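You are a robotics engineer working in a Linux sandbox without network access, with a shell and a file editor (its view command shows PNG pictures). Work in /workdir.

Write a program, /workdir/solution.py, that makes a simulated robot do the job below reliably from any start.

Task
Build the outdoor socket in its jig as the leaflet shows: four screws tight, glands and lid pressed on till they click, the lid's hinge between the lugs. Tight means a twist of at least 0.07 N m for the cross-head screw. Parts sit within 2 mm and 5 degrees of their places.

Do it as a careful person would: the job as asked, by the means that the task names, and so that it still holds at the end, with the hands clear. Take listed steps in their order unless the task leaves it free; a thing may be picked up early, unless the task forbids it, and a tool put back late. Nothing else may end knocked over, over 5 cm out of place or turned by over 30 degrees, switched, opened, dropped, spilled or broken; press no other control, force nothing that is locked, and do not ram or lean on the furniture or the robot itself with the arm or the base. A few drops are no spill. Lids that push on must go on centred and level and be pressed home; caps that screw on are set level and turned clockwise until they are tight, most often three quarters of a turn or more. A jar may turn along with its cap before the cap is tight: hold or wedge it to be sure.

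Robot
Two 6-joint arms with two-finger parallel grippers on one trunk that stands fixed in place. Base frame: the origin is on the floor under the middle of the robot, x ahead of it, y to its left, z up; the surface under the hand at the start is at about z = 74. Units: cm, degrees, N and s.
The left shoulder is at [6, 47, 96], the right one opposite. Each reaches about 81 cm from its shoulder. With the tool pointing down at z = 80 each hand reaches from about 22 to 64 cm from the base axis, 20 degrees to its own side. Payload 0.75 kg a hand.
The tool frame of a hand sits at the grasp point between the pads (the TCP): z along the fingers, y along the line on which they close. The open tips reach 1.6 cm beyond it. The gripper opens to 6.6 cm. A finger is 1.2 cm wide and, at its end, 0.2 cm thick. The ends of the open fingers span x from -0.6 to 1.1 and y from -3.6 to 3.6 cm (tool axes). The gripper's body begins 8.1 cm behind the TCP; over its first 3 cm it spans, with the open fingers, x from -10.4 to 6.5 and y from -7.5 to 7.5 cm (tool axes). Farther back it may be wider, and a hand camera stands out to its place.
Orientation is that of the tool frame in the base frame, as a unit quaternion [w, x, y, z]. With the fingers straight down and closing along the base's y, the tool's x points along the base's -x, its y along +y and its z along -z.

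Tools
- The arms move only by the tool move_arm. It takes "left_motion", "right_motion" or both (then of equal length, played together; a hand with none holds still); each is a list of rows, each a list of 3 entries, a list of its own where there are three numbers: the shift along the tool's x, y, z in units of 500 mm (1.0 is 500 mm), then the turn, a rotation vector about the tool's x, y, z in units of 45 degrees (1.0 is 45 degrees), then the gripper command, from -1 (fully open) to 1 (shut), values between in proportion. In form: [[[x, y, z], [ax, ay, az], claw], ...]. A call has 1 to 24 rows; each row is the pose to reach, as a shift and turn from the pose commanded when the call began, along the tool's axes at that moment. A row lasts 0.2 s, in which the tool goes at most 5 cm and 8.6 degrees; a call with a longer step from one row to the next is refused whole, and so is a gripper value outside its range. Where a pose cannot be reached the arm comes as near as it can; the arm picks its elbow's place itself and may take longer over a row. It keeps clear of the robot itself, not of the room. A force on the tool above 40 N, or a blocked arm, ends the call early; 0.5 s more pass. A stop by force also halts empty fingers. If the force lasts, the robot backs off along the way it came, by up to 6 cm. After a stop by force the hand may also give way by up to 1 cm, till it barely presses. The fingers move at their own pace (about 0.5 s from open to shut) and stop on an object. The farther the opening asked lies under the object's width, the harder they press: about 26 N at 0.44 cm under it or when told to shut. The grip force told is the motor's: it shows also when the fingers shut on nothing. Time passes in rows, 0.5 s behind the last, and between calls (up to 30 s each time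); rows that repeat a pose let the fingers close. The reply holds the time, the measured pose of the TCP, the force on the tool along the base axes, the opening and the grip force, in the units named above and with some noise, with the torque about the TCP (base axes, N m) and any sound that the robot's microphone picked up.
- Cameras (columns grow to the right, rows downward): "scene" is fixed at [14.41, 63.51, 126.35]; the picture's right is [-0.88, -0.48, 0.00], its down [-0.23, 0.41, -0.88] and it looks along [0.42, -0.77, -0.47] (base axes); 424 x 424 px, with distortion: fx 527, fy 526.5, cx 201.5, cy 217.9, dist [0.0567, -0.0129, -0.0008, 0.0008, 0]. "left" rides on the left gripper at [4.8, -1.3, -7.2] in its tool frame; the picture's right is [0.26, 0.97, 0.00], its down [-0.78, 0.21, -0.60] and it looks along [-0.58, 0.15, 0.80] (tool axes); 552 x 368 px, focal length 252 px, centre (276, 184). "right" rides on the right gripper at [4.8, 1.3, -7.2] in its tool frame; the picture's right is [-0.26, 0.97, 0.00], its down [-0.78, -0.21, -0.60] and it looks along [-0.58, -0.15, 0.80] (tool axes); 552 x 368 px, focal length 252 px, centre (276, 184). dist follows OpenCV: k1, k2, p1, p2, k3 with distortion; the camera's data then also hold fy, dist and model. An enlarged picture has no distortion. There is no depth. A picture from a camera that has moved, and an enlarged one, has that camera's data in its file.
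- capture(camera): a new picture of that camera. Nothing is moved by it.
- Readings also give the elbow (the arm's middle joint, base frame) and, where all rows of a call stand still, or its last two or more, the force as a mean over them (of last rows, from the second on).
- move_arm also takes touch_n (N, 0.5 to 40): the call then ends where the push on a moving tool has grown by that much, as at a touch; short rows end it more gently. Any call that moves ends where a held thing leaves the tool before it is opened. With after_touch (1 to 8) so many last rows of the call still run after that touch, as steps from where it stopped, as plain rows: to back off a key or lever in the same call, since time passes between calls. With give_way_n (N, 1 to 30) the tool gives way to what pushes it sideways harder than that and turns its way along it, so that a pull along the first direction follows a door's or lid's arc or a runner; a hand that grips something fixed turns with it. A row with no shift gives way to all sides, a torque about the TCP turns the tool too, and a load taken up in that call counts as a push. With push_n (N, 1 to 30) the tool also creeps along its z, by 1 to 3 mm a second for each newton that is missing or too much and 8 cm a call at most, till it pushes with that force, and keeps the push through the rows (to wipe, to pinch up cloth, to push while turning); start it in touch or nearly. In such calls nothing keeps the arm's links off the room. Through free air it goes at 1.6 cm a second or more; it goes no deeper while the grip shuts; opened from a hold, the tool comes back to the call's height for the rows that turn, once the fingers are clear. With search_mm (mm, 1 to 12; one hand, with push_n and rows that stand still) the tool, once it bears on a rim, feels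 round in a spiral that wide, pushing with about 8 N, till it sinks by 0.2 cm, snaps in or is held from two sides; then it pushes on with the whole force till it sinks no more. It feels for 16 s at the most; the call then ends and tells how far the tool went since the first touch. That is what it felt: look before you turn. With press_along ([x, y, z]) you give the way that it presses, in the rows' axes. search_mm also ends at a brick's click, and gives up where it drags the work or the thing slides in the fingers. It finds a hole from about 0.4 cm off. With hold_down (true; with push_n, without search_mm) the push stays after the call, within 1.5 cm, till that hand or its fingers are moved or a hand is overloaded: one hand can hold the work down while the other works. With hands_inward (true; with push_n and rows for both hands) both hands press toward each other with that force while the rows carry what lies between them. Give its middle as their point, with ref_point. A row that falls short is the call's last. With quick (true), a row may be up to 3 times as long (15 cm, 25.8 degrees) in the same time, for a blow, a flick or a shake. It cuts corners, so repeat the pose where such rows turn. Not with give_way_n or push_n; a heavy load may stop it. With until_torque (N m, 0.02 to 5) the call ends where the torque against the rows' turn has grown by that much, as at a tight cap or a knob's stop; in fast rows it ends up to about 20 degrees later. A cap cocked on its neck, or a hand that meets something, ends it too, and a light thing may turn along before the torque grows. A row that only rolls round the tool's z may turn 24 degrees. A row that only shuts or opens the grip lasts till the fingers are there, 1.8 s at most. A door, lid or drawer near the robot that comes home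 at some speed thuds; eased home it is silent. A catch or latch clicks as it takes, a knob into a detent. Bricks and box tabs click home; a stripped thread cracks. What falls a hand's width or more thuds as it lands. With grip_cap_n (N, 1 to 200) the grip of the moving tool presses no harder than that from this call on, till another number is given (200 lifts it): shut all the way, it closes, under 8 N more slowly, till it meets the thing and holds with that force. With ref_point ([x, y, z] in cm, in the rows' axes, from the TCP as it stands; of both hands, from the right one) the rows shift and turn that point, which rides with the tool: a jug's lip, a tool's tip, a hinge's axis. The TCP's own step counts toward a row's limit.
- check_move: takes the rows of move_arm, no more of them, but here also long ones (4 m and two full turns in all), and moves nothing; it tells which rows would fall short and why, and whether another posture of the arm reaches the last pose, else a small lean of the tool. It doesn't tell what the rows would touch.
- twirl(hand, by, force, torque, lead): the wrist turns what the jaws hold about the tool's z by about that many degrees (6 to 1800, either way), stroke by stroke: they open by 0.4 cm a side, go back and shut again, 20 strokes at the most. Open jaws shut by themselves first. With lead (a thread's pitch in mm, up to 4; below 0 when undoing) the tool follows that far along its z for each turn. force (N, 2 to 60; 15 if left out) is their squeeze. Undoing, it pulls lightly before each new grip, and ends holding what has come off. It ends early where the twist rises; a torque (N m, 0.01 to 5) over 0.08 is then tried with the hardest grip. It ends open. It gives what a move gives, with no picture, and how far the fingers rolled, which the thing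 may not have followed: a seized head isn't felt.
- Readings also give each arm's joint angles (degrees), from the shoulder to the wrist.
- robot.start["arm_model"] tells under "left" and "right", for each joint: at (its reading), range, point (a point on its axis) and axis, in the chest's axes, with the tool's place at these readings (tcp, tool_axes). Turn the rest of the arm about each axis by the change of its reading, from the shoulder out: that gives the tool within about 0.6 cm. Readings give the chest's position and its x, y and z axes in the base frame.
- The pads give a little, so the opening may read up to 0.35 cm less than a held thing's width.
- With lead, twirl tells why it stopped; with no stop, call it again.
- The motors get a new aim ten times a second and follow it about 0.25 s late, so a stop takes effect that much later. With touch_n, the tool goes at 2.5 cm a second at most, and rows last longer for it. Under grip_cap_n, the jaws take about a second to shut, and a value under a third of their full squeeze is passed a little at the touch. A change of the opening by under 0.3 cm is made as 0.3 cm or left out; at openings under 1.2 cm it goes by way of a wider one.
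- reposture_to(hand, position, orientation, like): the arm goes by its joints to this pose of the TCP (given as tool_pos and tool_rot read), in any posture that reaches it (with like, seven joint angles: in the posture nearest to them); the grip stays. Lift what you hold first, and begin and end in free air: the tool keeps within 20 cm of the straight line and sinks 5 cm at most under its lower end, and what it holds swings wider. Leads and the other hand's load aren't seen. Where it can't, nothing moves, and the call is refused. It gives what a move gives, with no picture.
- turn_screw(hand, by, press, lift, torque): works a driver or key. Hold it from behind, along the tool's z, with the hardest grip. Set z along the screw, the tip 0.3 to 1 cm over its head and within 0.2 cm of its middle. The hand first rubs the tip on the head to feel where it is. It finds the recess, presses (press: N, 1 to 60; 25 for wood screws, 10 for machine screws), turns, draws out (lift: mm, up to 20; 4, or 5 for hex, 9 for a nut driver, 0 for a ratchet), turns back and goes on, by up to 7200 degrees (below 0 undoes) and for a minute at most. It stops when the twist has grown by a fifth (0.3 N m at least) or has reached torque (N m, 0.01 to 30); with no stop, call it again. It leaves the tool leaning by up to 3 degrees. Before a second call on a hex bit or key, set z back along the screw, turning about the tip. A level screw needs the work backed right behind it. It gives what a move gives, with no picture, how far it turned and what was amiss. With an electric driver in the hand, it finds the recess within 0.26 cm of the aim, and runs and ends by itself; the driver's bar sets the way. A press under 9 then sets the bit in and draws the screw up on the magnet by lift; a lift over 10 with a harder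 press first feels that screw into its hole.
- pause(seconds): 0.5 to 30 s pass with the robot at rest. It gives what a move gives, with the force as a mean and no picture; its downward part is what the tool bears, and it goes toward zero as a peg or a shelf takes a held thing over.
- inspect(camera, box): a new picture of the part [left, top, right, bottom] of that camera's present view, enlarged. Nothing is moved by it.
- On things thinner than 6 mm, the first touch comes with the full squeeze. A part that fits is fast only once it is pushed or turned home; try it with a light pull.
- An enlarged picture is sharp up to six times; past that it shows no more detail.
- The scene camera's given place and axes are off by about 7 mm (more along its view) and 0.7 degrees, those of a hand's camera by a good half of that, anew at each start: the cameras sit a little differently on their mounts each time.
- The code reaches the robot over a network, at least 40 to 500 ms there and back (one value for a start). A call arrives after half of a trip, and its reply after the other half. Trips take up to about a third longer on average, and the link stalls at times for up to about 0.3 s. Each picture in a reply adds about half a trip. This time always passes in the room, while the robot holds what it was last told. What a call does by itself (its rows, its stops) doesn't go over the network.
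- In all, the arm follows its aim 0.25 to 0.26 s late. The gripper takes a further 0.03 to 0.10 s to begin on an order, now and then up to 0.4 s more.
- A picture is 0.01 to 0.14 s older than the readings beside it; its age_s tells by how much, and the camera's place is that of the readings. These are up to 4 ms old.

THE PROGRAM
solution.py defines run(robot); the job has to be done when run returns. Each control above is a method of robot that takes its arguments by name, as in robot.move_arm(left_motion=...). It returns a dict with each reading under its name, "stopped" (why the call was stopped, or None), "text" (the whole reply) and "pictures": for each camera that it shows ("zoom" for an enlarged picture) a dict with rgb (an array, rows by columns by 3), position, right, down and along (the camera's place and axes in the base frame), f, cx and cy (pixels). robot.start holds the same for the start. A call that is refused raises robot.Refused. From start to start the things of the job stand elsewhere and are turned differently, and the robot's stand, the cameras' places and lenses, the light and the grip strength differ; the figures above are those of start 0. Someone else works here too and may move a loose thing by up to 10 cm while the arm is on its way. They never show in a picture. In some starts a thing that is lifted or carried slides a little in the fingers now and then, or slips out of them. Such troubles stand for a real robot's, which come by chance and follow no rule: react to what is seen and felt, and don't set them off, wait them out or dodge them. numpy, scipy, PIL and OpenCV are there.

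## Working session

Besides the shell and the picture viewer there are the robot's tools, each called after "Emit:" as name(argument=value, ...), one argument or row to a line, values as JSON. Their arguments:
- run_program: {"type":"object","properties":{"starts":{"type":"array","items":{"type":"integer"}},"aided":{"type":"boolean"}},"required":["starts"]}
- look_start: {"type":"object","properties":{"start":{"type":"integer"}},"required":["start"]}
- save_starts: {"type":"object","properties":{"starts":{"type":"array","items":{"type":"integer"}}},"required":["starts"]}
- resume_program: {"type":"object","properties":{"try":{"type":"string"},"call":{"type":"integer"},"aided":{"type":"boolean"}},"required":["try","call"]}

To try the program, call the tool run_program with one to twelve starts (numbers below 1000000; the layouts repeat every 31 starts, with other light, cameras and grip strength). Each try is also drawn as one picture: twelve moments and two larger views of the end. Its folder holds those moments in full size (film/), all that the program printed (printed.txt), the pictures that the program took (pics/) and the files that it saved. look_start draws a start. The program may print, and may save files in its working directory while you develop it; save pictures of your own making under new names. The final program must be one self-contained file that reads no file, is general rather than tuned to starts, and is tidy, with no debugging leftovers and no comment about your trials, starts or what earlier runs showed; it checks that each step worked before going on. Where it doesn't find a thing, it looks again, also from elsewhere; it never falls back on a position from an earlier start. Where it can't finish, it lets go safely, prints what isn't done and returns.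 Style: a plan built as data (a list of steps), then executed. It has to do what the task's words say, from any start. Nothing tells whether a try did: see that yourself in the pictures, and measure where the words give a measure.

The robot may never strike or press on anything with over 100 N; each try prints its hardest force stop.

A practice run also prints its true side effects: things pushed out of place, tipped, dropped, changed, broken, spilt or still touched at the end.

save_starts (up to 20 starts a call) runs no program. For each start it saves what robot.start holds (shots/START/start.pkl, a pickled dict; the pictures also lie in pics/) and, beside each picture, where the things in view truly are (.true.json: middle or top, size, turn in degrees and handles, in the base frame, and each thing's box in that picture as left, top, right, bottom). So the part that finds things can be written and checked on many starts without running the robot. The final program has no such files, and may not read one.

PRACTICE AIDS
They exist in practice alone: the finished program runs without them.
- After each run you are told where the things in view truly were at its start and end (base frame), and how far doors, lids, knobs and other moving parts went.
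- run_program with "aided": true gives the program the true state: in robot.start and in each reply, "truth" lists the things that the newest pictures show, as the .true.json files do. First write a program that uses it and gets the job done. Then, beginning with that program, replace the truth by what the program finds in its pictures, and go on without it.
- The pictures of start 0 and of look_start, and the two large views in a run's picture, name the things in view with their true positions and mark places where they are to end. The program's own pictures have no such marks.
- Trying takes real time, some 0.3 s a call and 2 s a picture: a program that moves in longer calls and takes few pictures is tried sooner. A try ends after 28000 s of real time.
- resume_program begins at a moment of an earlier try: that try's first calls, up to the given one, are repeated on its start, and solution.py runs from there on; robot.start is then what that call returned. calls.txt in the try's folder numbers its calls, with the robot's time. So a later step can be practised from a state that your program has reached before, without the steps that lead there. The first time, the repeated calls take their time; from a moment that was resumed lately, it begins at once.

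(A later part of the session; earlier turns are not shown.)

```bash
cd /workdir && cat src/70_eyes.py
```

```text
# ---------------------------------------------------------------- looking

# Where a hand goes to look over the bench: side, TCP, heading and lean.
LOOKOUTS = [('right', (33, -12, 105), 0, 0), ('right', (36, -27, 106), 0, 0), ('left', (33, 12, 105), 0, 0),
            ('left', (38, 25, 104), 0, 0), ('right', (42, -8, 103), 10, 8), ('left', (46, 12, 103), -10, 8),
            ('right', (26, -14, 106), 0, -10), ('left', (25, 20, 106), 0, -10), ('left', (34, 4, 102), -30, 10),
            ('right', (34, -4, 102), 35, 10), ('right', (32, -24, 105), -25, 5), ('left', (34, 26, 104), 25, 5)]
STARES = [(23, True), (35, True), (10, True), (0, False), (15, False), (30, False)]    # the hand's lean, and its being flipped
CONTRASTS = {'white': ('slate', 'brown', 'blue'), 'blue': ('slate', 'brown', 'white', 'steel'), 'dark': ('white',), 'brown': ()}


def colour_masks(rgb, table):
    """Which pixels are blue, white, dark or brown beside the table's wood."""
    c = np.log(rgb + 8)
    c -= np.median(c[table], 0)
    cool, light, green = c[..., 2] - c[..., 0], c[..., 1], c[..., 2] - c[..., 1]
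    blue = (cool > 1.0) & (green > 0.55)
    return {'blue': blue, 'white': (cool > 0.22) & (light > -0.55) & ~blue,
            'dark': (cool > 0) & (light < -0.55) & ~blue,
            'brown': (light < -0.5) & (c[..., 0] - light > 0.03) & (cool < 0.45)}


class Eyes(Bench):
    """Finds the things in the pictures of the hands' cameras."""

    def calibrate(self, arm):
        """Finds how the camera sits on the hand from the fingers' outline, against the brightest that was behind it."""
        data = dict(self.robot.start['pictures'][arm.side])
        for k, (_, position, heading, lean) in enumerate(look for look in LOOKOUTS if look[0] == arm.side):
            self.travel(arm, pose(position, pointing(heading, lean)))
            data['rgb'] = np.maximum(data['rgb'], self.snap(arm).rgb)
            fit = refine(Picture(data), make_fingers(OPEN), inv(arm.camera), prior=spread(0.6, 1.0, 0.6, 0.6),
                         widths=(14, 10, 7, 4, 2, 1, 0.8), spacing=2)
            print('  calib', arm.side, fit.score, untwist(inv(arm.camera) @ inv(fit.T)))  # DEV
            if fit.score > 0.95 - 0.04 * k and norm(rotvec(fit.T @ arm.camera)) < 2:
                arm.camera = inv(fit.T)
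                return
        raise Trouble('the %s fingers do not show clearly' % arm.side)

    def snap(self, arm, points=None, margin=0.5):
        """A new picture, enlarged on these points."""
        box = np.r_[0, 0, arm.lens.size]
        if points is not None:
            C = apply(inv(arm.T @ arm.camera), points)
            u = np.clip(arm.lens.pixels(C), 0, arm.lens.size)
            half = (u.max(0) - u.min(0)) / 2 + margin * arm.lens.f / max(C[:, 2].mean(), 3)
            half = np.clip((half / arm.lens.size).max(), 1 / 12, 0.5) * arm.lens.size
            middle = np.clip((u.max(0) + u.min(0)) / 2, half, arm.lens.size - half)
            box = np.r_[middle - half, middle + half]
        return Picture(self.robot.inspect(camera=arm.side, box=[int(round(v)) for v in box])['pictures']['zoom'])

    def around(self, arm, thing, T):
        """The shapes that may hide a thing at T or lie behind it, in the camera's frame."""
        view = inv(arm.T @ arm.camera)
        shapes = [(make_fingers(round(arm.width, 2)), inv(arm.camera))]
        sight = apply(view @ T, thing.shape.centre)
        things = [(t, t.T) for t in self.placed(*(t for t, _ in thing.holds))]
        for t, place in things + [(a.held, a.T @ a.grip) for a in self.arms if a.held]:
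            centre = apply(view @ place, t.shape.centre)
            spans = np.degrees(t.radius / norm(centre) + thing.radius / norm(sight))
            if t is not thing and angle_between(centre, sight) < 1.2 * spans:
                shapes.append((t.shape, view @ place))
        return shapes

    def match(self, arm, pic, thing, guesses, reach, prior):
        """The pose within `reach` of one of the guesses that suits the picture best, in the camera's frame."""
        view = inv(arm.T @ arm.camera)
        scale = pic.f / max(apply(view @ guesses[0], thing.shape.centre)[2], 3)
        grain = float(np.clip(0.03 * thing.radius * scale, 1, 6))
        fine = max(0.028 * scale, 1.2)
        others = self.around(arm, thing, guesses[0])
        look = LYING_SCREW if thing.shape is SCREW and abs(guesses[0][2, 2]) < 0.5 else thing.look
        starts = [(view @ T, view @ T) for T in guesses]
        width = max(0.6 * reach * scale, 2)
        if width > 2.5 * grain or len(guesses) > 3:
            starts = sweep(pic, look, [T for T, _ in starts], reach * scale, others, grain, keep=3)
            width = 2.2 * grain
        widths = np.geomspace(width, max(0.6 * grain, 1), 3)
        fits = [(refine(pic, look, T, others, prior, mean, widths), mean) for T, mean in starts]
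        if not fits:
            return Fit(view @ guesses[0])
        best, mean = max(fits, key=lambda f: f[0].score * f[0].count / (f[0].count + 15))
        best = refine(pic, look, best.T, others, prior, mean, (max(0.35 * grain, fine), fine), spacing=3)
        if len(guesses) > 1 and best.score > 0.4:
            quarters = [best.T @ turned(Z * a) for a in range(0, thing.period, 90)]
            best = max([refine(pic, look, T, others, prior, T, (2 * fine, fine), 3) for T in quarters],
                       key=lambda f: f.evidence, default=best)
        whole = pic.pixels(apply(best.T, thing.spots))
        hidden = cast(others, pic.rays(whole))[0] < apply(best.T, thing.shape.centre)[2] - thing.radius
        best.shown, best.merit = np.mean(pic.holds(whole) & ~hidden), best.evidence / (thing.radius * scale)
        return best

    @staticmethod
    def play(thing, slack, turn):
        """Covariance of a thing's pose, if it may have slid by `slack` and turned by `turn`."""
        sway = 0.1 if thing.fixed else 6 if thing.askew else 1
        return inv(spread(slack / 2 + 0.01, 0.04 * sway, 0.4 * sway, turn / 2 + 0.05, thing.up))

    def anchor(self, arm, thing, fit):
        """Corrects the arm by what is known of a thing's pose, and a loose thing's pose by the arm.

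        Gives False if a fixed thing is seen where it cannot be.
        """
        seen, noise = arm.camera @ fit.T, inv(fit.info + 1e-4 * np.eye(6))
        now, eye = arm.T @ seen, (arm.T @ arm.camera)[:3, 3]
        if not thing.period:                   # screws and holes are too small to show their distance
            place = eye + (now[:3, 3] - eye) * (thing.T[2, 3] - eye[2]) / (now[2, 3] - eye[2])
            thing.put(pose(place, levelled(now, thing.up) if thing.tumbled else thing.T))
            return True
        if thing.fixed:
            agrees = arm.correct(seen, noise, thing.T, self.play(thing, 0, 0)) is not None
            if not agrees:
                arm.forget()
            return agrees
        known = levelled(pose(np.r_[now[:2, 3], thing.T[2, 3]], now), thing.up)
        likeliest = arm.correct(seen, noise, known, self.play(thing, 40, 100))
        thing.put(now if likeliest is None else likeliest)
        return True

    def locate(self, arm, thing, slack=0.0, turn=0.0):
        """Looks at a thing that should lie within `slack` cm and `turn` degrees of where it is thought to."""
        arm.age()
        doubt = arm.doubt(thing.T)
        reach = 3 * blur(doubt) + slack
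        pic = self.snap(arm, apply(thing.T, thing.look.points), reach + 0.2)
        yaws = np.arange(-(turn // 8), turn // 8 + 1) * 8 if thing.period or thing.tumbled else [0]
        prior = inv(3 * doubt + self.play(thing, slack, turn))
        if thing.tumbled and not thing.period:
            prior += spread(np.inf, 0.05, np.inf, np.inf, thing.up)
        fit = self.match(arm, pic, thing, thing.spun(thing.T, yaws), reach, prior)
        enough = min(0.36 + 0.08 * reach + (not thing.fixed), thing.sure)
        return fit.score >= enough and fit.count >= 35 and self.anchor(arm, thing, fit)

    def regard(self, arm, slack=0.1, turn=1.0):
        """Looks how the part lies in the fingers."""
        thing, T = arm.held, arm.T @ arm.grip
        pic = self.snap(arm, apply(T, thing.focus), 0.7)
        fit = self.match(arm, pic, thing, [T], 2 * slack, spread(slack, slack, turn, turn))
        if fit.score < SURE + 0.05:
            moved = self.match(arm, pic, thing, [T], 0.8, spread(0.4, 0.4, 8, 8))
            between_fingers = abs(apply(arm.camera @ moved.T @ inv(arm.grip), TIP)[1]) < 0.25
            if between_fingers and moved.evidence > fit.evidence + 0.08 * fit.count:
                fit = moved
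        found = fit.score > SURE and fit.count > 40
        if found:
            arm.grip = arm.camera @ fit.T
        return found

    def ground(self, places, thing):
        """The height at which a thing would come to lie at each of these places."""
        eye = np.array([45, 0, 1000.0])
        below = [(t.shape, pose(-eye) @ t.T) for t in (self.jig, self.stand, self.block, self.box, self.insert)
                 if t in self.placed(thing)]
        return eye[2] + (TABLE - eye[2]) * np.minimum(cast(below, at_height(places, TABLE) - eye)[0], 1)

    def spots(self, arm, pic, thing):
        """Places on the bench where the picture has a patch of the thing's colour and size."""
        view, cell = inv(arm.T @ arm.camera), 0.5
        grid = np.stack(np.meshgrid(np.arange(20, BACK, cell), np.arange(-60, 60, cell), indexing='ij'), -1)

        def pixels(z):
            return pic.pixels(apply(view, np.dstack([grid, np.broadcast_to(z, grid.shape[:2])])))

        rays = pic.rays(np.mgrid[2:pic.size[1]:4, 2:pic.size[0]:4].reshape(2, -1).T[:, ::-1])
        _, material, owner = cast([(make_fingers(round(arm.width, 2)), inv(arm.camera))] +
                                  [(t.shape, view @ t.T) for t in self.placed(thing) if t.colour], rays)
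        hidden = (owner >= 0) & ~np.isin(material, [MATERIAL[m] for m in CONTRASTS[thing.colour] if thing.fallen])
        hidden = cv2.dilate(hidden.reshape((pic.size[1] + 1) // 4, -1).astype(np.uint8), np.ones((3, 3)))
        hidden = cv2.resize(hidden, tuple(pic.size), interpolation=cv2.INTER_NEAREST) > 0
        u = pixels(TABLE)
        u = u[pic.holds(u)].astype(int)
        u = u[~hidden[u[:, 1], u[:, 0]]]
        if len(u) < 50:
            return []
        mask = colour_masks(pic.smooth, (u[:, 1], u[:, 0]))[thing.colour] & ~hidden
        if thing.fallen:
            body, base = apply(thing.rests[0], thing.shape.points), self.ground(grid.reshape(-1, 2), thing)
        else:
            body, base = thing.shape.solids[0].points, np.full(grid.size // 2, thing.height)
        base = base.reshape(grid.shape[:2])
        u = pixels(base + body[:, 2].mean()).astype(np.float32)
        top = cv2.remap(mask.astype(np.float32), u[..., 0], u[..., 1], cv2.INTER_LINEAR)
        size = np.sqrt(np.prod(np.ptp(body[:, :2], axis=0))) / cell
        top = cv2.morphologyEx(top, cv2.MORPH_CLOSE, np.ones((int(min(size, 10)) | 1,) * 2), borderValue=0)
        patch = cv2.GaussianBlur(top, (0, 0), 0.35 * size) - 0.8 * cv2.GaussianBlur(top, (0, 0), 0.9 * size)
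        if thing.fallen:
            patch /= 1 + (norm(grid - thing.last_seen[:2], axis=2) / 25) ** 2
        found = []
        while len(found) < 5 and patch.max() > (0.05 if thing.fallen else 0.09):
            best = np.unravel_index(patch.argmax(), patch.shape)
            patch[norm(grid - grid[best], axis=2) < max(size * cell, 2)] = 0
            found.append(flat(*grid[best], base[best]))
        return found

    def likely(self, arm, pic, thing):
        """Poses at which a wide picture may show the thing, the best first."""
        fits = [self.match(arm, pic, thing, thing.facings(T, 12), 1 + 0.4 * thing.radius, spread(3, 1.5, 3, 10))
                for T in self.spots(arm, pic, thing)]
        fits = sorted((f for f in fits if f.shown > 0.6 and f.score > 0.4), key=lambda f: -f.score)
        return [arm.T @ arm.camera @ f.T for f in fits[:2]]

    def discover(self, arm, pic, thing):
        """Looks for a thing in a wide picture, and makes sure of it in an enlarged one."""
        for T in self.likely(arm, pic, thing):
            close = self.snap(arm, apply(T, thing.shape.points), 1.2)
            fit = self.match(arm, close, thing, thing.facings(T, 10), 1.0, inv(3 * arm.doubt(T) + inv(spread(3, 3, 1, 10))))
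            seen = arm.T @ arm.camera @ fit.T
            upright = angle_between(seen[:3, 2], Z) < 10 and abs(seen[2, 3] - thing.height) < 3.5
            if fit.score > SURE and fit.shown > 0.6 and upright:
                fit.T = fit.T @ turned(Z * (wrap(yaw_of(seen), thing.period) - yaw_of(seen)))
                thing.T = pose(Z * thing.height)
                if thing is self.jig:
                    self.square_up(arm, fit)
                else:
                    self.anchor(arm, thing, fit)
                return

    def leaning(self, arm, pic, thing, poses, reach):
        """The best fit for a thing that hangs askew on something, and so lies higher than it would in one of these poses."""
        def askew(T):
            middle = apply(T, thing.shape.centre)
            sight = middle - (arm.T @ arm.camera)[:3, 3]
            return [pose(middle + sight / sight[2] * 0.4 * thing.radius, rot(np.r_[tilt, 0])) @ pose(-middle) @ F
                    for tilt in np.vstack([ring(15, 6), ring(32, 10)]) for F in thing.facings(T, 18)]

        prior = spread(2, 2, 12, 12)
        fit = max((self.match(arm, pic, thing, askew(T), reach, prior) for T in poses), key=lambda f: f.evidence)
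        seen, centre = arm.T @ arm.camera @ fit.T, thing.shape.centre
        sides = [seen @ pose(centre, R) @ pose(-centre) for R in Rotation.create_group('O').as_matrix()] * (thing is self.box)
        return max([fit] + [self.match(arm, pic, thing, [side], 0.6, prior) for side in sides], key=lambda f: f.evidence)

    def lying(self, arm, thing, spot, rests):
        """Looks how a thing lies near a spot.  Gives the best fit, and which of these rests it is in, unless it is askew."""
        def clear(fit):
            return fit.evidence > 0.42 * fit.count and fit.shown > 0.6 and fit.merit > 1.2 * thing.clarity

        reach = 1 + 0.3 * thing.radius
        pic = self.snap(arm, apply(spot, prism(ring(thing.radius, 8), 0, thing.radius)), reach)
        fits = [(self.match(arm, pic, thing, thing.facings(spot @ rest, 12), reach,
                            spread(2, thing.radius ** 2 / 20, 1.5, 10, rest[2, :3])), rest) for rest in rests]
        fit, rest = max(fits, key=lambda f: f[0].evidence)
        beside = self.room(np.array([[*spot[:2, 3], TABLE + 1, 0]]), self.placed(), False) < 0.8 * thing.radius
        if (beside or thing.losses > 2) and not clear(fit):
            askew = self.leaning(arm, pic, thing, [spot @ rest for rest in rests], reach)
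            if clear(askew) and askew.evidence > fit.evidence + 0.05 * askew.count:
                return askew, None
        return fit, rest

    def recover(self, arm, pic, thing):
        """Looks for a part that may have fallen on any of its sides, on top of something or into its seat.

        If it does not show well enough, gives the place that is worth a better look, if any.
        """
        def middle(fit):
            return apply(arm.T @ arm.camera @ fit.T, thing.shape.centre)

        seat, thing.askew = self.jig.T @ thing.seat, True
        spots = [(spot, thing.rests + thing.sunk) for spot in self.spots(arm, pic, thing)]
        mouth = pose(seat[:3, 3] + 0.6 * seat[:3, 2] * (1, 1, 0))
        if norm((seat[:3, 3] - thing.last_seen)[:2]) < 10:
            spots.insert(1, (mouth, [pose(R=seat)]))
        best, rest = Fit(np.eye(4)), None
        for spot, rests in spots:
            fit, found = self.lying(arm, thing, spot, rests)
            twin = any(t.shape is thing.shape and norm(t.middle - middle(fit)) < 0.7 * thing.radius for t in self.placed())
            if fit.merit > best.merit and not twin:
                best, rest = fit, None if spot is mouth else found
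            if best.merit > 2 * thing.clarity:
                break
        if best.merit < 1.2 * thing.sure or best.shown < 0.6:
            return middle(best) if best.merit > 0.5 * thing.sure else None
        thing.T = seen = arm.T @ arm.camera @ best.T
        if rest is not None:
            rest = max(thing.alike(rest), key=lambda alike: alike[2, :3] @ seen[2, :3])
            height = min(TABLE, *self.ground(thing.middle[None, :2], thing), key=lambda z: abs(z + rest[2, 3] - seen[2, 3]))
            thing.T = pose(Z * height) @ rest
            self.anchor(arm, thing, best)
        return None

    def viewpoints(self, point, distance):
        """Arms with postures from which their cameras look down on a point from different sides, the steepest first."""
        found, best = [], []
        for arm, (lean, flipped), heading in itertools.product(self.arms, STARES, range(-60, 91, 30)):
            R = pointing(heading * arm.sign, lean) @ rot(Z * 180 * flipped)
            sight = R @ arm.camera[:3, :3] @ unit(np.array([0, -0.25, 1]))
            q = arm.solve(pose(point - distance * sight - R @ arm.camera[:3, 3], R), spare=5)
            if q is not None and not arm.held and self.room(self.balls(arm, q, OPEN), self.placed()) > 2.5:
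                found.append((angle_between(sight, -Z) + 0.1 * arm.apart(q, arm.q), sight, arm, q))
        for view in sorted(found, key=lambda f: f[0]):
            if all(angle_between(view[1], other[1]) > 20 for other in best):
                best.append(view)
        return [view[2:] for view in best[:2]]

    def search(self, things):
        """Looks over the bench from one place after another, first where they were last, till all of these things are found."""
        def lost():
            return [t for t in things if t.T is None]

        places = [t.last_seen for t in lost() if t.last_seen is not None]
        views = [view for place in places for view in self.viewpoints(place, 26)]
        views += [(getattr(self, side), pose(position, pointing(heading, lean))) for side, position, heading, lean in LOOKOUTS]
        while views and lost():
            arm, view = views.pop(0)
            if not arm.held and arm.claw > -1:
                self.open_hand(arm, OPEN)
            self.travel(arm, view)
            arm.age()
            if self.jig.fixed and self.in_view(arm, self.jig, arm.T) > 0.45:
                self.locate(arm, self.jig)
            pic = self.snap(arm)
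            for thing in (t for t in things if t.T is None):
                hint = (self.recover if thing.fallen else self.discover)(arm, pic, thing)
                if hint is not None and len(places) < 5 and all(norm(hint - place) > 4 for place in places[1:]):
                    places.append(hint)
                    views[:0] = self.viewpoints(hint, 19)
        for thing in lost():
            thing.fallen = bool(thing.rests) and thing.last_seen is not None
            thing.losses += 1
        if lost():
            raise Trouble('could not find the ' + ', the '.join(t.name for t in lost()))

    def square_up(self, arm, fit):
        """Takes the jig, which is bolted square to the bench, as the measure of all places and directions."""
        seen, self.jig.fixed = arm.camera @ fit.T, True
        found = arm.correct(seen, inv(fit.info), flat(*(arm.T @ seen)[:2, 3], PLATE), self.play(self.jig, 40, 0), np.inf)
        self.jig.T = flat(*found[:2, 3], PLATE)

    @staticmethod
    def in_view(arm, thing, tool):
        """The share of a thing that the camera sees past the fingers and what they hold, with the tool at that pose."""
        points = apply(inv(tool @ arm.camera) @ thing.T, thing.spots)
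        shapes = [(make_fingers(round(arm.width, 2)), inv(arm.camera))]
        shapes += [(arm.held.shape, inv(arm.camera) @ arm.grip)] if arm.held else []
        return np.mean(arm.lens.holds(arm.lens.pixels(points)) & (cast(shapes, points)[2] < 0))
```

```bash
cd /workdir && cat src/80_hands.py
```

```text
# ---------------------------------------------------------------- picking up and setting down

RELAYS = [(x, y) for x in (29, 32, 35, 38, 41, 44) for y in range(-18, 19, 3)]


class Hands(Eyes):
    """Picks parts up, and passes them from hand to hand or from grip to grip by way of the table."""

    def risk(self, arm, part, grip, T, obstacles, seated=False):
        """How awkward it is for an arm to hold a part at T, coming from above or along the seat's axis; inf if it cannot."""
        tool = T @ grip.T
        if tool[2, 2] > -0.15:
            return np.inf
        drop, lift, opening = (T[:3, 2] * grip.drop, T[:3, 2] * part.lift, grip.loose) if seated else (0, Z * 3, grip.opening)
        way = arm.through([pose(lift) @ tool, pose(drop) @ tool], spare=2.5)
        if way is None:
            return np.inf
        above, q = way
        balls = np.vstack([self.balls(arm, p, opening, False) for p in (q, above)])
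        tips, body = (self.room(balls[which], obstacles, False) for which in (balls[:, 3] == 0, balls[:, 3] > 0))
        if tips < part.gap or body < 0 or balls[:, 2].min() < TABLE - 0.1 and part is not self.gasket:
            return np.inf
        cramp = min(arm.leeway(q), arm.leeway(above), 15)
        straight = min(abs(q[4]), abs(above[4]))
        near = 0.3 / (min(tips, 2) - part.gap + 0.2) + 1 / (min(body, 2.5) + 0.3) - 0.35
        near += 2.5 * max(1.5 - self.room(balls[balls[:, 3] > 0], [t for t in obstacles if t is self.driver]), 0)
        stretch = max(45 - q[2], 0) / 20 + 250 / min(q[2], above[2]) ** 2
        return near + 3 / cramp + max(20 - straight, 0) / 10 + grip.cost / 2 + seated * (stretch + grip.drop_cost)

    def choices(self, part, ways, poses, seated=False):
        """For each arm and grip that can hold the part in one of these poses: the least risk, and that pose."""
        obstacles, found = self.placed(part), {}
        for arm, grip, T in itertools.product(self.arms, ways, poses):
            risk = self.risk(arm, part, grip, T, obstacles, seated)
            if risk < found.get((arm, grip), (np.inf,))[0]:
                found[arm, grip] = risk, T
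        return found

    def relays(self, part, rests, away=0.0):
        """Poses on the table at free places that both hands reach, at least so far from where the part is."""
        def space(place):
            ball = np.array([[*place, TABLE + 5, 0]])
            return min([6.0] + [t.shape.distance(apply(inv(t.T), ball[:, :3] - Z * h))[0] - part.radius
                                for t in self.placed(part) for h in (4.5, 2)])

        def rank(place):
            far = max(norm(arm.shoulder[:2] - place) for arm in self.arms)
            return max(far - 56, 0) + 2 * (6 - space(place)) + 0.05 * norm(part.T[:2, 3] - place)

        best = []
        for place in sorted(RELAYS, key=rank):
            if space(place) > 1.5 and norm(part.T[:2, 3] - place) > away and all(norm(np.subtract(place, p)) > 5 for p in best):
                best.append(place)
        return [T for place in best[:4] for rest in rests
                for T in part.facings(flat(*place, TABLE) @ rest, 60 if part.round and rest[2, 2] > 0.9 else 15)]

    def first_move(self, part, starts, ends, relays):
        """The arm, the grip, the poses between which to move the part, and whether that is one of the ends and no relay."""
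        def cheapest(options, poses, bound):
            """The best of these ways to hold the part that also works in one of the poses."""
            found = (bound,)
            for (arm, grip), (risk, T) in options:
                for place in poses if risk + grip.cost / 2 + 0.35 < found[0] else ():
                    if not grip.rough or place[2, :3] @ T[2, :3] > 0.85:
                        found = min(found, (risk + self.risk(arm, part, grip, place, obstacles), arm, grip, T, place),
                                    key=lambda f: f[0])
            return found

        obstacles = self.placed(part)
        best = min(((risk + ends[key][0], *key, T, ends[key][1], True) for key, (risk, T) in starts.items() if key in ends),
                   key=lambda move: move[0], default=(np.inf,))
        starts, ends = (sorted(options.items(), key=lambda option: option[1][0]) for options in (starts, ends))
        for relay in relays if starts and ends else ():
            poses = part.alike(relay)[::2 if part.round else 1]
            onward = cheapest(ends, poses, best[0] - starts[0][1][0] - 0.5)
            there = cheapest(starts, poses, best[0] - onward[0] - 0.2) if len(onward) > 1 else ()
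            if len(there) > 1:
                best = (there[0] + onward[0] + 0.2, *there[1:], False)
        return best[1:]

    def plan(self, part, aside=False, goals=()):
        """The next move with a part: the arm, the grip, the pose to bring it to, and whether that is the last move.

        None if there is no way.  The part is to go to its seat, or to one of the `goals`, or `aside` on the table.
        """
        pinches = [grip for waist in part.waists[:1 + (part.up[2] < -0.5)] for grip in part.pinches(waist)]
        starts = {**self.choices(part, part.grips, part.alike(part.T)), **self.choices(part, pinches, [part.T])}
        ends = self.choices(part, part.grips, goals or part.alike(self.jig.T @ part.seat)[:None if part.round else 1], not goals)
        upright = [rest for rest in part.rests if rest[2, 2] > 0.9]
        same = [max(part.rests, key=lambda rest: max(T[2, :3] @ part.up for T in part.alike(rest)))] * bool(part.tumbled)
        better = [rest for rest in part.rests if 0.5 < rest[2, 2] - part.up[2] < 1.6]
        if aside:
            ends = {(arm, copy.copy(grip)): end for (arm, grip), end in ends.items()}
        move = self.first_move(part, starts, ends, self.relays(part, upright + same, 12 * aside))
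        last = bool(move) and move[-1]
        if not move and starts and ends and better:
            ends = self.choices(part, [grip for grip in pinches if not grip.rough],
                                [T for relay in self.relays(part, better)[::2] for T in part.alike(relay)[::1 + 3 * part.round]])
            move = self.first_move(part, starts, ends, self.relays(part, same))
        if not move:
            return None
        arm, grip, start, goal, _ = move
        grip.cost += 0.3                       # so that another one gets its turn if this one fails
        grip = copy.copy(grip)
        grip.T = inv(part.T) @ start @ grip.T
        return arm, grip, goal @ inv(start) @ part.T, last

    def carrier(self, part):
        """The stand if the part is on it, else the part itself."""
        return self.stand if any(held is part for held, _ in self.stand.holds) else part

    def detach(self, part):
        """Notes that a part no longer goes with any other thing."""
        for thing in self.things:
            thing.hold([h for h in thing.holds if thing is not part and h[0] is not part])

    def holder(self, thing):
        return next((arm for arm in self.arms if arm.held is thing), None)

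    def pick(self, arm, part, grip):
        """Takes hold of a part and lifts it.  Gives False if it lies elsewhere than was thought."""
        def above(height):
            """The tool's pose on its way in, where the fingers' ends are so far over the part's top."""
            T = part.T @ grip.T
            return T @ pose(Z * (height + part.heights.max() - apply(T, TIP)[2]) / T[2, 2])

        before, onward = part.T, [part.T @ grip.T, pose(Z * 3) @ part.T @ grip.T]
        self.open_hand(arm, grip.opening)
        self.travel(arm, onward[1] if arm.through([above(2.5), *onward]) is None else above(2.5), *onward)
        carrier = self.carrier(part)
        if not self.locate(arm, carrier, 1.0, 8):
            carrier.lose()
            return False
        if carrier is not part and not self.locate(arm, part, 0.4, 8):
            if part.fallen:
                self.detach(part)
            self.carrier(part).lose()
            return False
        moved = untwist(inv(before) @ part.T)
        if norm(moved[:3]) > 2.5 or norm(moved[3:]) > 20 or self.risk(arm, part, grip, part.T, self.placed(part)) == np.inf:
            return False
        for _ in range(4):
            arm.go(above(0.6), rest=2)
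            if not self.locate(arm, part, 0.1):
                part.losses += 1
                return False
            if norm(arm.off(above(0.6))) < 0.3:
                break
        goal = part.T @ grip.T
        floor = part.heights.min() if part.tumbled else TABLE
        dig = floor - apply(goal, hand_cloud(grip.opening, arm.sign)[:, :3])[:, 2].min()
        within = min(0.15, (grip.opening - grip.width) / 4)
        if dig > -0.3 * part.tumbled:
            arm.settle(pose(Z * (dig + 0.3)) @ goal, within=within, depth=0.15)
            arm.feel(pose(Z * dig) @ goal, -Z, 0.6, step=0.12)
        else:
            if within < 0.12:
                arm.settle(above(0.3), goal[:3, 2], within=within)
            arm.settle(goal, goal[:3, 2], within=0.15, depth=0.1, tries=8)
        tool = arm.T
        arm.jaws(0, part.squeeze)
        if not grip.least < arm.width < grip.width + 0.3:
            arm.jaws(grip.opening)
            arm.go(above(2))
            part.fallen = True
            return False
        arm.held, arm.grip, arm.grasped, part.losses = part, inv(tool) @ part.T, arm.width, 0
        arm.grip[1, 3] = inv(grip.T)[1, 3]
        self.detach(part)
        seat = self.jig.T @ part.seat
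        arm.go(pose((seat[:3, 2] if norm((part.T - seat)[:3, 3]) < 2 else Z) * 3) @ arm.T, step=0.6, rest=2)
        arm.lifted = arm.q
        if not grip.rough:
            self.regard(arm, 0.15, 2)
        return True

    def release(self, arm, opening):
        part, arm.held = arm.held, None
        part.T = arm.T @ arm.grip
        arm.jaws(opening)
        return part

    def set_down(self, arm, grip, T):
        """Sets the held part on the table."""
        part = arm.held
        self.travel(arm, pose(Z * 3) @ T @ inv(arm.grip), T @ inv(arm.grip))
        if not grip.rough:
            self.regard(arm)
        tool = T @ inv(arm.grip)
        arm.go(pose(Z * 1.0) @ tool, step=0.5)
        arm.feel(tool, -Z, 1.2, apply(arm.grip, part.shape.centre))
        arm.push([np.zeros(3)])
        self.release(arm, grip.opening)
        part.T, part.fallen = levelled(pose(np.r_[part.T[:2, 3], T[2, 3]], part.T), T[2, :3]), True
        part.askew = part.tumbled
        arm.go(pose(Z * 3.5) @ arm.T, rest=2)
        if not self.locate(arm, part, 0.8, 48 if grip.rough else 8):
            part.lose()

    def put_down(self, arm):
        """Sets the held part on the table in the easiest way that there is."""
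        part, grip = arm.held, copy.copy(self.errand[1])
        part.T, grip.T = arm.T @ arm.grip, inv(arm.grip)
        obstacles = self.placed(part)
        for rests in (part.rests, [part.resting(0 * X)]):      # a screw may have to be stood on its tip and left to topple
            poses = [T for relay in self.relays(part, rests) for T in part.alike(relay)[::1 + part.round]]
            risks = [self.risk(arm, part, grip, T, obstacles) + 3 * (1 - T[2, 2]) for T in poses]
            if min(risks, default=np.inf) < np.inf:
                self.set_down(arm, grip, poses[np.argmin(risks)])
                return
```

```bash
cd /workdir && cat src/85_job.py src/88_plan.py src/90_run.py
```

```text
# ---------------------------------------------------------------- the job

SEEKING = np.vstack([[0, 0], ring(0.18, 5)[[0, 2, 4, 1, 3]], ring(0.35, 7)[[0, 3, 6, 2, 5, 1, 4]]])    # strokes across a hole
# Places along the foot of the terminal strip where it may be pushed, each with the direction that it faces.
SHOVES = [(s * np.array(p), s * out) for s in (-1, 1)
          for p, out in (((1.7, 0, 0), X), ((-1.1, 0.8, 0), Y), ((0, 0.8, 0), Y), ((1.1, 0.8, 0), Y))]


class Job(Driving):
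    """The steps of the leaflet."""

    errand = None
    retried = False
    shoves = 0

    def calibrate_cameras(self):
        for arm in self.arms:
            self.calibrate(arm)

    def calibrate_arms(self):
        """Finds the jig and looks at it from several places."""
        self.search([self.jig])
        for side, position, heading, lean in LOOKOUTS:
            arm, T = getattr(self, side), pose(position, pointing(heading, lean))
            if self.in_view(arm, self.jig, T) > 0.7 and blur(arm.doubt(self.jig.T, arm.solve(T))) > 0.2:
                self.travel(arm, T)
                self.locate(arm, self.jig)

    def survey(self):
        self.search(self.things[:8])

    def fetch(self, part, aside=False, goals=()):
        """Gets a part into a hand that can take it to its seat or a goal; gives the arm, grip and pose.  Or puts it aside."""
        self.stow_driver()
        arm = self.holder(part)
        self.retried = bool(arm) and not self.retried
        if arm:
            self.travel(arm, arm.lifted)
            self.regard(arm, 0.3, 4)
            if not self.retried:
                self.put_down(arm)
                if not arm.held and part.T is not None:
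                    part.lose()
        for _ in range(14):
            if not self.holder(part):
                self.search([self.carrier(part)])
                self.errand = self.plan(part, aside, goals)
                if not self.errand and goals:
                    break
                if not self.errand:
                    self.make_way(part)
                    continue
                if not self.pick(self.errand[0], part, self.errand[1]):
                    continue
            arm, grip, goal, last = self.errand
            if not last:
                self.set_down(arm, grip, goal)
            if last or aside:
                return arm, grip, goal
        raise Trouble('could not get hold of the ' + part.name)

    def make_way(self, part):
        """Puts aside what keeps the hands from a part or its seat, or else rakes the part out to where they reach it."""
        for other in (self.strip, self.gasket, self.insert, self.lid):
            if other is not part and other.T is not None and not other.fixed:
                T, other.T = other.T, None
                helps = self.plan(part)
                other.T = T
                if helps and self.plan(other, True):
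                    self.fetch(other, True)
                    return
        if self.carrier(part) is not part or not self.choices(part, part.grips, part.alike(self.jig.T @ part.seat), True):
            raise Trouble('there is no way to bring the %s to its place' % part.name)
        if part in self.screws:
            part.lose()
            raise Trouble('no hand gets at ' + part.name)
        self.rake(part)
        self.stow_driver()

    def sight_jig(self, arm, goal):
        """Unless the arm is known well in that posture, corrects it from one nearby where the held part hides little of the jig."""
        def merit(T):
            q = arm.solve(T, goal, spare=1)
            if q is None or self.room(self.balls(arm, q, arm.width), self.placed()) < 1.5:
                return -np.inf
            return min(self.in_view(arm, self.jig, T), 0.6) - 0.006 * arm.apart(q, goal)

        views = [pose(shift) @ arm.tool(goal) for shift in itertools.product((-8, -4, -2, 0, 2, 4), range(-8, 9, 4), (0, 3, 7))]
        for T in sorted(views, key=merit, reverse=True)[:4]:
            print('  doubt %.2f' % blur(arm.doubt(self.jig.T, goal)))  # DEV
            if blur(arm.doubt(self.jig.T, goal)) > 0.16 and merit(T) > -np.inf:
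                self.travel(arm, arm.solve(T, goal))
                if not self.locate(arm, self.jig):
                    arm.forget()

    def check_grip(self, arm, T):
        """Makes sure that the held part has not turned so far in the fingers that the hand would meet something at pose T."""
        q = arm.solve(T, arm.q)
        if q is not None and arm.held is not self.driver:
            balls = self.balls(arm, q, arm.width, False)
            if self.room(balls[balls[:, 3] > 0], self.placed()) < -0.7:
                self.retried = True
                raise Trouble('the %s has turned in the fingers' % arm.held.name)

    def line_up(self, arm, seat, height, reference, within=0.08):
        """Brings the held part to rest on the axis of its seat, that far from it."""
        part, way, place = arm.held, -seat[:3, 2], inv(reference.T) @ seat
        for attempt in range(6):
            self.regard(arm)
            if not self.locate(arm, reference) and reference is not self.bore and blur(arm.doubt(seat)) > 0.2:
                raise Trouble('the %s does not show' % reference.name)
            T, point = reference.T @ place @ pose(Z * height) @ inv(arm.grip), apply(arm.grip, Z * part.shape.low[2])
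            print('  line up', arm.off(T, point).round(2), rotvec(arm.T @ inv(T)).round(1))  # DEV
            self.check_grip(arm, T)
            if arm.near(T, way, point, within * 1.2 + attempt ** 2 / 100, 0.25) and norm(rotvec(arm.T @ inv(T))) < 1.2 + attempt / 5:
                return T, point
            arm.settle(T, way, point, within * (1 + attempt / 4))
        raise Trouble('the %s cannot be lined up' % part.name)

    def bring(self, part):
        """Fetches a part and holds it before its seat."""
        arm, grip, seat = self.fetch(part)
        poses = [seat @ pose(Z * height) @ inv(arm.grip) for height in (part.lift, grip.drop)]
        self.check_grip(arm, poses[1])
        way = arm.through(poses)
        if way is not None:
            self.sight_jig(arm, way[0])
        self.travel(arm, *poses)
        return arm, grip, seat

    def leave(self, arm, grip, seat, away=4.0):
        """Lets go of a part at its seat and backs off."""
        part = self.release(arm, grip.loose)
        part.T, part.fixed = seat, True
        arm.go(pose(seat[:3, 2] * away) @ arm.T, step=0.6, rest=2)
        arm.jaws(OPEN)

    def sits(self, arm, part, seat):
        """Looks whether a part lies in its seat, and notes where it is.  None if it does not show."""
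        if not self.locate(arm, self.jig):
            return None
        pic = self.snap(arm, apply(part.T, part.shape.points), 1.0)
        reach, prior = (0.6, spread(0.3, 0.3, 6, 4)) if part.period else (0.2, spread(0.3, 0.02, 4, 4))
        fit = self.match(arm, pic, part, [part.T], reach, prior)
        if fit.score < min(part.sure, 0.55) or fit.count < 60:
            return None
        seen = arm.T @ arm.camera @ fit.T
        sight = (seen - arm.T @ arm.camera)[:3, 3]
        misjudged = np.clip((seat - seen)[:3, 3] @ unit(sight), *np.array([-0.0008, 0.0008]) * (sight @ sight))
        off = untwist(inv(seat) @ pose(misjudged * unit(sight)) @ seen)
        print('  misfit', part.name, off)  # DEV
        part.fixed = all(np.less([norm(off[:2]), abs(off[2]), norm(off[3:])], part.misfit))
        part.T, part.askew = seat if part.fixed else seen, not part.fixed
        return part.fixed

    def verify(self, part):
        """Makes sure that a part lies in its seat; in doubt, from other sides too.  The strip need only be near it."""
        seat, seen = part.T, False
        for arm, q in [(self.errand[0], None), *self.viewpoints(part.middle, 18)]:
            if q is not None:
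                self.travel(arm, q)
            seen |= self.sits(arm, part, seat) is not None
            if seen and (part.fixed or part is self.strip):
                return
        if not seen:
            part.lose(fallen=True)
        raise Trouble('the %s does not sit right' % part.name)

    def fit(self, part, seat_it):
        """Brings a part to its seat, seats it in its own way and makes sure of it.  The jig is then known by the big ones too."""
        if not part.fixed:
            seat_it(*self.bring(part))
        self.verify(part)
        if part in (self.box, self.gasket, self.insert):
            self.jig.hold(self.jig.holds + [(part, inv(self.jig.T) @ part.T)])

    @staticmethod
    def work_in(arm, seat, point, depth, step=0.2):
        """Brings the held part along its seat's axis to `depth` of it, wriggling it where it catches."""
        T, way, arm.heard = seat @ inv(arm.grip), -seat[:3, 2], ''
        for _ in range(3):
            short = arm.feel(T, way, 0.3, point, 4, step)
            aim = max(short - 0.6, 0)
            if short > depth and not arm.wriggle(pose(-way * aim) @ T, way, point, SEEKING @ seat[:3, :2].T, max(depth - aim, 0.3), 3):
                break
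            if -arm.off(T, point) @ way < depth:
                return
        arm.go(pose(-way * arm.held.lift) @ T, step=0.4)
        raise Trouble('the %s does not go in' % arm.held.name)

    def press_home(self, arm, way, point, forces):
        """Pushes ever harder till there is a click."""
        T = arm.T
        for force in forces:
            arm.push([way * force * k for k in (0.7, 0.85, 1)], point, T)
            print('   press', force, arm.off(T, point).round(2), arm.force.round(1))  # DEV
            if 'snap' in arm.heard:
                break
        arm.push([way * force * k for k in (0.6, 0.3, 0)], point, arm.T)
        return 'snap' in arm.heard

    def poke(self, arm, spot):
        """Presses down on a spot under the hand with the shut fingers till there is a click."""
        point = min((TIP + X * x for x in (-0.48, 0.48)), key=lambda p: apply(arm.T, p)[2])
        T = pose(spot - apply(arm.T, point)) @ arm.T
        arm.jaws(0)
        arm.settle(pose(Z * 0.9) @ T, point=point, within=0.15)
        arm.feel(T, -Z, 0.3, point)
        clicked = self.press_home(arm, -Z, point, (10, 15, 20, 25, 30, 34))
        arm.go(pose(Z * 4) @ T, step=0.6, rest=2)
        arm.jaws(OPEN)
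        return clicked

    def seat_box(self, arm, grip, seat):
        _, point = self.line_up(arm, seat, 5.9, self.jig, 0.1)
        self.work_in(arm, seat, point, 0.4, step=0.4)
        self.leave(arm, grip, seat)

    def lay_strip(self, arm, grip, seat):
        """Lets the strip go over its pocket: lower down the fingers have no room to open."""
        self.line_up(arm, seat, 4.0, self.jig, 0.12)
        self.line_up(arm, seat, grip.drop, self.jig, 0.04)
        self.leave(arm, grip, seat, 5.0)

    def strip_astray(self):
        """How far the strip is turned from its seat if it lies in the box, as it must if it shows nowhere; else None."""
        strip, seat = self.strip, self.jig.T @ self.strip.seat
        if self.holder(strip) or not self.box.fixed:
            return None
        with contextlib.suppress(Trouble):
            self.search([strip])
        if strip.T is None:
            return 180
        if norm((strip.middle - seat[:3, 3])[:2]) < 3:
            return min(norm(rotvec(inv(T) @ strip.T)) for T in strip.alike(seat))
        return None

    def empty_box(self):
        """Takes the box out of the jig and tips the strip out of it, low over the table."""
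        box, strip = self.box, self.strip
        self.detach(box)
        box.fixed, self.shoves = False, 0
        strip.T, strip.last_seen, strip.fallen, strip.losses = None, box.middle, True, 0
        tipped = [pose(Z * 2.5) @ box.resting(128 * axis) for axis in (X, Y)]
        try:
            arm, _, T = self.fetch(box, goals=[T for relay in self.relays(box, tipped) for T in box.alike(relay)])
            tool = T @ inv(arm.grip)
            self.travel(arm, pose(Z * 3) @ tool, tool)
            arm.go(tool, rest=8)
            strip.T = flat(*apply(T, Z * BOX_HEIGHT)[:2], TABLE)
            arm.go(pose(Z * 3) @ tool)
        finally:
            if self.holder(box):
                self.put_down(self.holder(box))
        strip.lose()

    def place_strip(self):
        """Gets the strip into its pocket.  If it has come to lie in the box the wrong way, it is first tipped out again."""
        astray = self.strip_astray()
        if astray is not None and (astray > 40 or self.shoves > 20):
            self.empty_box()
            astray = None
        if self.box not in dict(self.jig.holds):
            self.fit(self.box, self.seat_box)
        if astray is None:
            self.fit(self.strip, self.lay_strip)
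        if not self.strip.fixed:
            self.nudge_strip()

    def nudge_strip(self):
        """Pushes the strip, which has caught on the rim of its pocket, with the driver's bit till it drops in."""
        def tool(tip, z):
            return pose(apply(seat, np.r_[np.clip(tip[:2], -2.25, 2.25), z]), upright) @ inv(arm.grip)

        strip = self.strip
        seat = min(strip.alike(self.jig.T @ strip.seat), key=lambda T: norm(rotvec(inv(T) @ strip.T)))
        arm = self.holder(self.driver) or self.take_driver()
        upright, _ = self.stance(arm, seat[:3, 3])
        self.travel(arm, tool(X, 7.5))
        for k in range(12):
            self.regard(arm)
            if self.sits(arm, strip, seat):
                break
            self.shoves += 1
            now = inv(seat) @ strip.T
            spot, out = max(SHOVES, key=lambda s: (apply(now, s[0]) - s[0]) @ (s[1] * (1, 1.6, 0) + 0.5 * Z))
            over = max((apply(now, spot) - spot) @ out, 0)
            touch = apply(now, spot + Z) + 0.28 * out
            start, end = touch + 0.3 * out, touch - (over + 0.06 + 0.01 * k) * out
            print('  shove', spot, 'over %.2f' % over, start.round(2), end.round(2))  # DEV
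            tip = arm.grip[:3, 3]
            arm.go(tool(start, 3.2), rest=2)
            arm.settle(tool(start, 2.3), point=tip, within=0.1)
            arm.go(tool(start, 0.75), step=0.3, rest=2)
            print('   down', arm.off(tool(start, 0.75), tip).round(2), arm.force)  # DEV
            arm.go(tool(end, 0.75), step=0.08, rest=2)
            print('   end', arm.off(tool(end, 0.75), tip).round(2), arm.force)  # DEV
            arm.go(tool(start, 0.9), step=0.2)
            arm.go(tool(start, 3.2), step=0.5, rest=2)
        arm.go(tool(X, 3.2))
        arm.go(tool(X, 7.5), rest=2)
        if not strip.fixed:
            raise Trouble('the terminal strip does not drop into its pocket')

    def press_in(self, gland):
        if gland.fixed:
            return
        arm, grip, seat = self.bring(gland)
        _, point = self.line_up(arm, seat, 1.2, self.jig, 0.06)
        self.work_in(arm, seat, point, 0.6)
        if not self.press_home(arm, -seat[:3, 2], point, (10, 14, 18, 22, 26)):
            arm.go(seat @ pose(Z * gland.lift) @ inv(arm.grip), step=0.4)
            raise Trouble('the %s did not click' % gland.name)
        self.leave(arm, grip, seat, gland.lift)

    def seat_gasket(self, arm, grip, seat):
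        self.line_up(arm, seat, 1.3, self.jig, 0.12)
        self.line_up(arm, seat, grip.drop, self.jig, 0.06)
        self.leave(arm, grip, seat)

    def seat_insert(self, arm, grip, seat):
        self.line_up(arm, seat, 3.5, self.jig, 0.2)
        _, point = self.line_up(arm, seat, 2.0, self.jig, 0.05)
        self.work_in(arm, seat, point, 0.9)
        self.leave(arm, grip, seat)

    def seat_screw(self, arm, grip, seat):
        """A screw pivots easily between the fingers: its tip is only rubbed from side to side, and lifted to go ahead or back."""
        self.hole.T = pose(seat[:3, 3] - Z * 0.8)
        self.locate(arm, self.jig)
        self.locate(arm, self.hole, 0.15)
        for ahead in (0.04, 0.04, 0.14, -0.06, 0.22, -0.14):
            aim = self.hole.T[:3, 3] + ahead * unit(arm.T[:3, 2] * (1, 1, 0)) + 0.8 * Z
            above, point = self.line_up(arm, pose(aim, seat), 1.5, self.hole, 0.04)
            T = pose(-Z * 1.5) @ above
            short = arm.feel(T, -Z, 0.0, point, force=2.0, step=0.25)
            if short > 0.9 and arm.wriggle(pose(Z * 0.72) @ T, -Z, point, np.outer((0, -0.2, 0.2), T[:3, 1]), 0.18, 2):
                short = arm.feel(T, -Z, 0.0, point, force=2.0, step=0.25)
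            if short < 0.38 or short < 0.9 and arm.wriggle(T, -Z, point, at_height(0.8 * SEEKING[:6], 0), 0.3, 2):
                break
            arm.go(pose(Z * 0.3) @ above, step=0.4)
        else:
            raise Trouble('%s does not go into its hole' % arm.held.name)
        self.leave(arm, grip, seat)

    def drive(self, screw):
        """Runs a screw in till the driver's clutch clicks."""
        arm = self.holder(self.driver) or self.take_driver()
        hole = apply(self.jig.T, screw.seat[:3, 3])
        head, _ = self.stance(arm, hole)
        self.travel(arm, pose(Z * 2) @ head @ inv(arm.grip))
        if self.locate(arm, self.jig) and self.locate(arm, screw, 0.2):
            head[:2, 3] += np.clip(screw.T[:3, 3] - hole, -0.08, 0.08)[:2]
        _, tip = self.line_up(arm, head, 0.6, self.jig, 0.15)
        T = head @ inv(arm.grip)
        for _ in range(4):
            arm.settle(pose(-Z * 0.1) @ T, point=tip, within=0.08, depth=0.15)
            arm.feel(T, -Z, 1.0, tip, force=1.5)
            if arm.near(T, Z, tip, 0.2, 1.0):
                break
        arm.heard, forces = '', np.linspace(2, 12, 5)
        for _ in range(8):
            arm.push([-Z * force for force in forces], tip, pose(Z * arm.off(T, tip)[2]) @ T, rest=10)
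            forces = [12]
            if 'click' in arm.heard:
                break
        sunk = arm.near(pose(-Z * 0.8) @ T, Z, tip, 0.3, 0.25)
        print('   drive', arm.off(T, tip), arm.force)  # DEV
        arm.push([-Z * 6, -Z * 2], tip)
        unwound = arm.T @ arm.grip @ turned(Z * 3) @ inv(arm.grip)
        arm.go(unwound, step=0.3, rest=2)
        arm.go(pose(Z * 1.8) @ unwound, step=0.25, rest=2)
        if 'click' not in arm.heard or not sunk:
            raise Trouble('%s did not run in tight' % screw.name)
        screw.T = pose(hole - Z * 0.43)

    def stow_driver(self):
        arm = self.holder(self.driver)
        if not arm:
            return
        self.bore.T = self.block.T
        mouth, _ = self.stance(arm, self.bore.T[:3, 3], -Z * BORE_DEPTH, yaw_of(self.block.T) + np.arange(-15, 16, 3))
        for aside in (0, 1.5, -1.5, 3):
            self.travel(arm, mouth @ pose((abs(aside), aside, 2.5)) @ inv(arm.grip))
            self.regard(arm)
            if self.locate(arm, self.bore, 1.2):
                break
        else:
            raise Trouble('the hole in the tool block does not show')
        _, tip = self.line_up(arm, pose(self.bore.T[:3, 3], mouth), 0.8, self.bore, 0.12)
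        self.work_in(arm, pose(self.bore.T[:3, 3] - Z * BORE_DEPTH, mouth), tip, 0.9, step=0.4)
        arm.sag -= arm.give(arm.q, -Z * DRIVER_WEIGHT, TIP)
        arm.push([np.zeros(3)])
        self.release(arm, OPEN)
        self.driver.T = pose(self.bore.T[:3, 3] - Z * BORE_DEPTH, levelled(self.driver.T))
        self.driver.askew = True
        arm.go(arm.T @ pose(-Z * 7), rest=2)

    def seat_lid(self, arm, grip, seat):
        self.line_up(arm, seat, 1.8, self.jig, 0.15)
        _, point = self.line_up(arm, seat, 0.9, self.jig, 0.05)
        self.work_in(arm, seat, point, 0.37)
        self.leave(arm, grip, seat)
        self.lid.fixed = False
        if 'snap' not in arm.heard and not self.poke(arm, apply(seat, Z * 0.95)):
            raise Trouble('the lid did not click')
        self.lid.fixed = True

    def clear_hands(self):
        for arm in self.arms:
            self.park(arm)

    def give_up(self):
        """Puts down what the hands hold and takes them clear."""
        for arm in self.arms:
            with contextlib.suppress(Trouble, self.robot.Refused):
                if arm.held is self.driver:
                    self.stow_driver()
                elif arm.held:
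                    self.put_down(arm)
                self.park(arm)


# ---------------------------------------------------------------- the plan

def make_plan(job):
    """The steps in the leaflet's order: what each is for, its method and that method's arguments."""
    return [
        ('see how the cameras sit', job.calibrate_cameras),
        ('find the jig and see how the arms read', job.calibrate_arms),
        ('find the parts and the driver', job.survey),
        ('set the box into the jig', job.fit, job.box, job.seat_box),
        ('lay the terminal strip into its pocket', job.place_strip),
        *[('press in the ' + gland.name, job.press_in, gland) for gland in job.glands],
        ('lay the gasket on the box', job.fit, job.gasket, job.seat_gasket),
        ('set the insert on the gasket', job.fit, job.insert, job.seat_insert),
        *[('stand %s in its hole' % screw.name, job.fit, screw, job.seat_screw) for screw in job.screws],
        *[('drive %s tight' % job.screws[k].name, job.drive, job.screws[k]) for k in (0, 3, 1, 2)],
        ('put the driver back', job.stow_driver),
        ('press the lid on', job.fit, job.lid, job.seat_lid),
        ('take the hands clear', job.clear_hands),
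    ]


def attempt(job, task, step, arguments):
    """Does a step, and again if it goes wrong.  Tells whether it worked in the end."""
    for _ in range(7):
        try:
            step(*arguments)
            return True
        except (Trouble, job.robot.Refused) as trouble:
            print('Trying to %s: %s' % (task, trouble))
    return False


def run(robot):
    job = Job(robot)
    plan = make_plan(job)
    for number, (task, step, *arguments) in enumerate(plan):
        if not attempt(job, task, step, arguments):
            job.give_up()
            print('Not done: ' + '; '.join(left[0] for left in plan[number:]))
            return
    print('The socket is built.')
```

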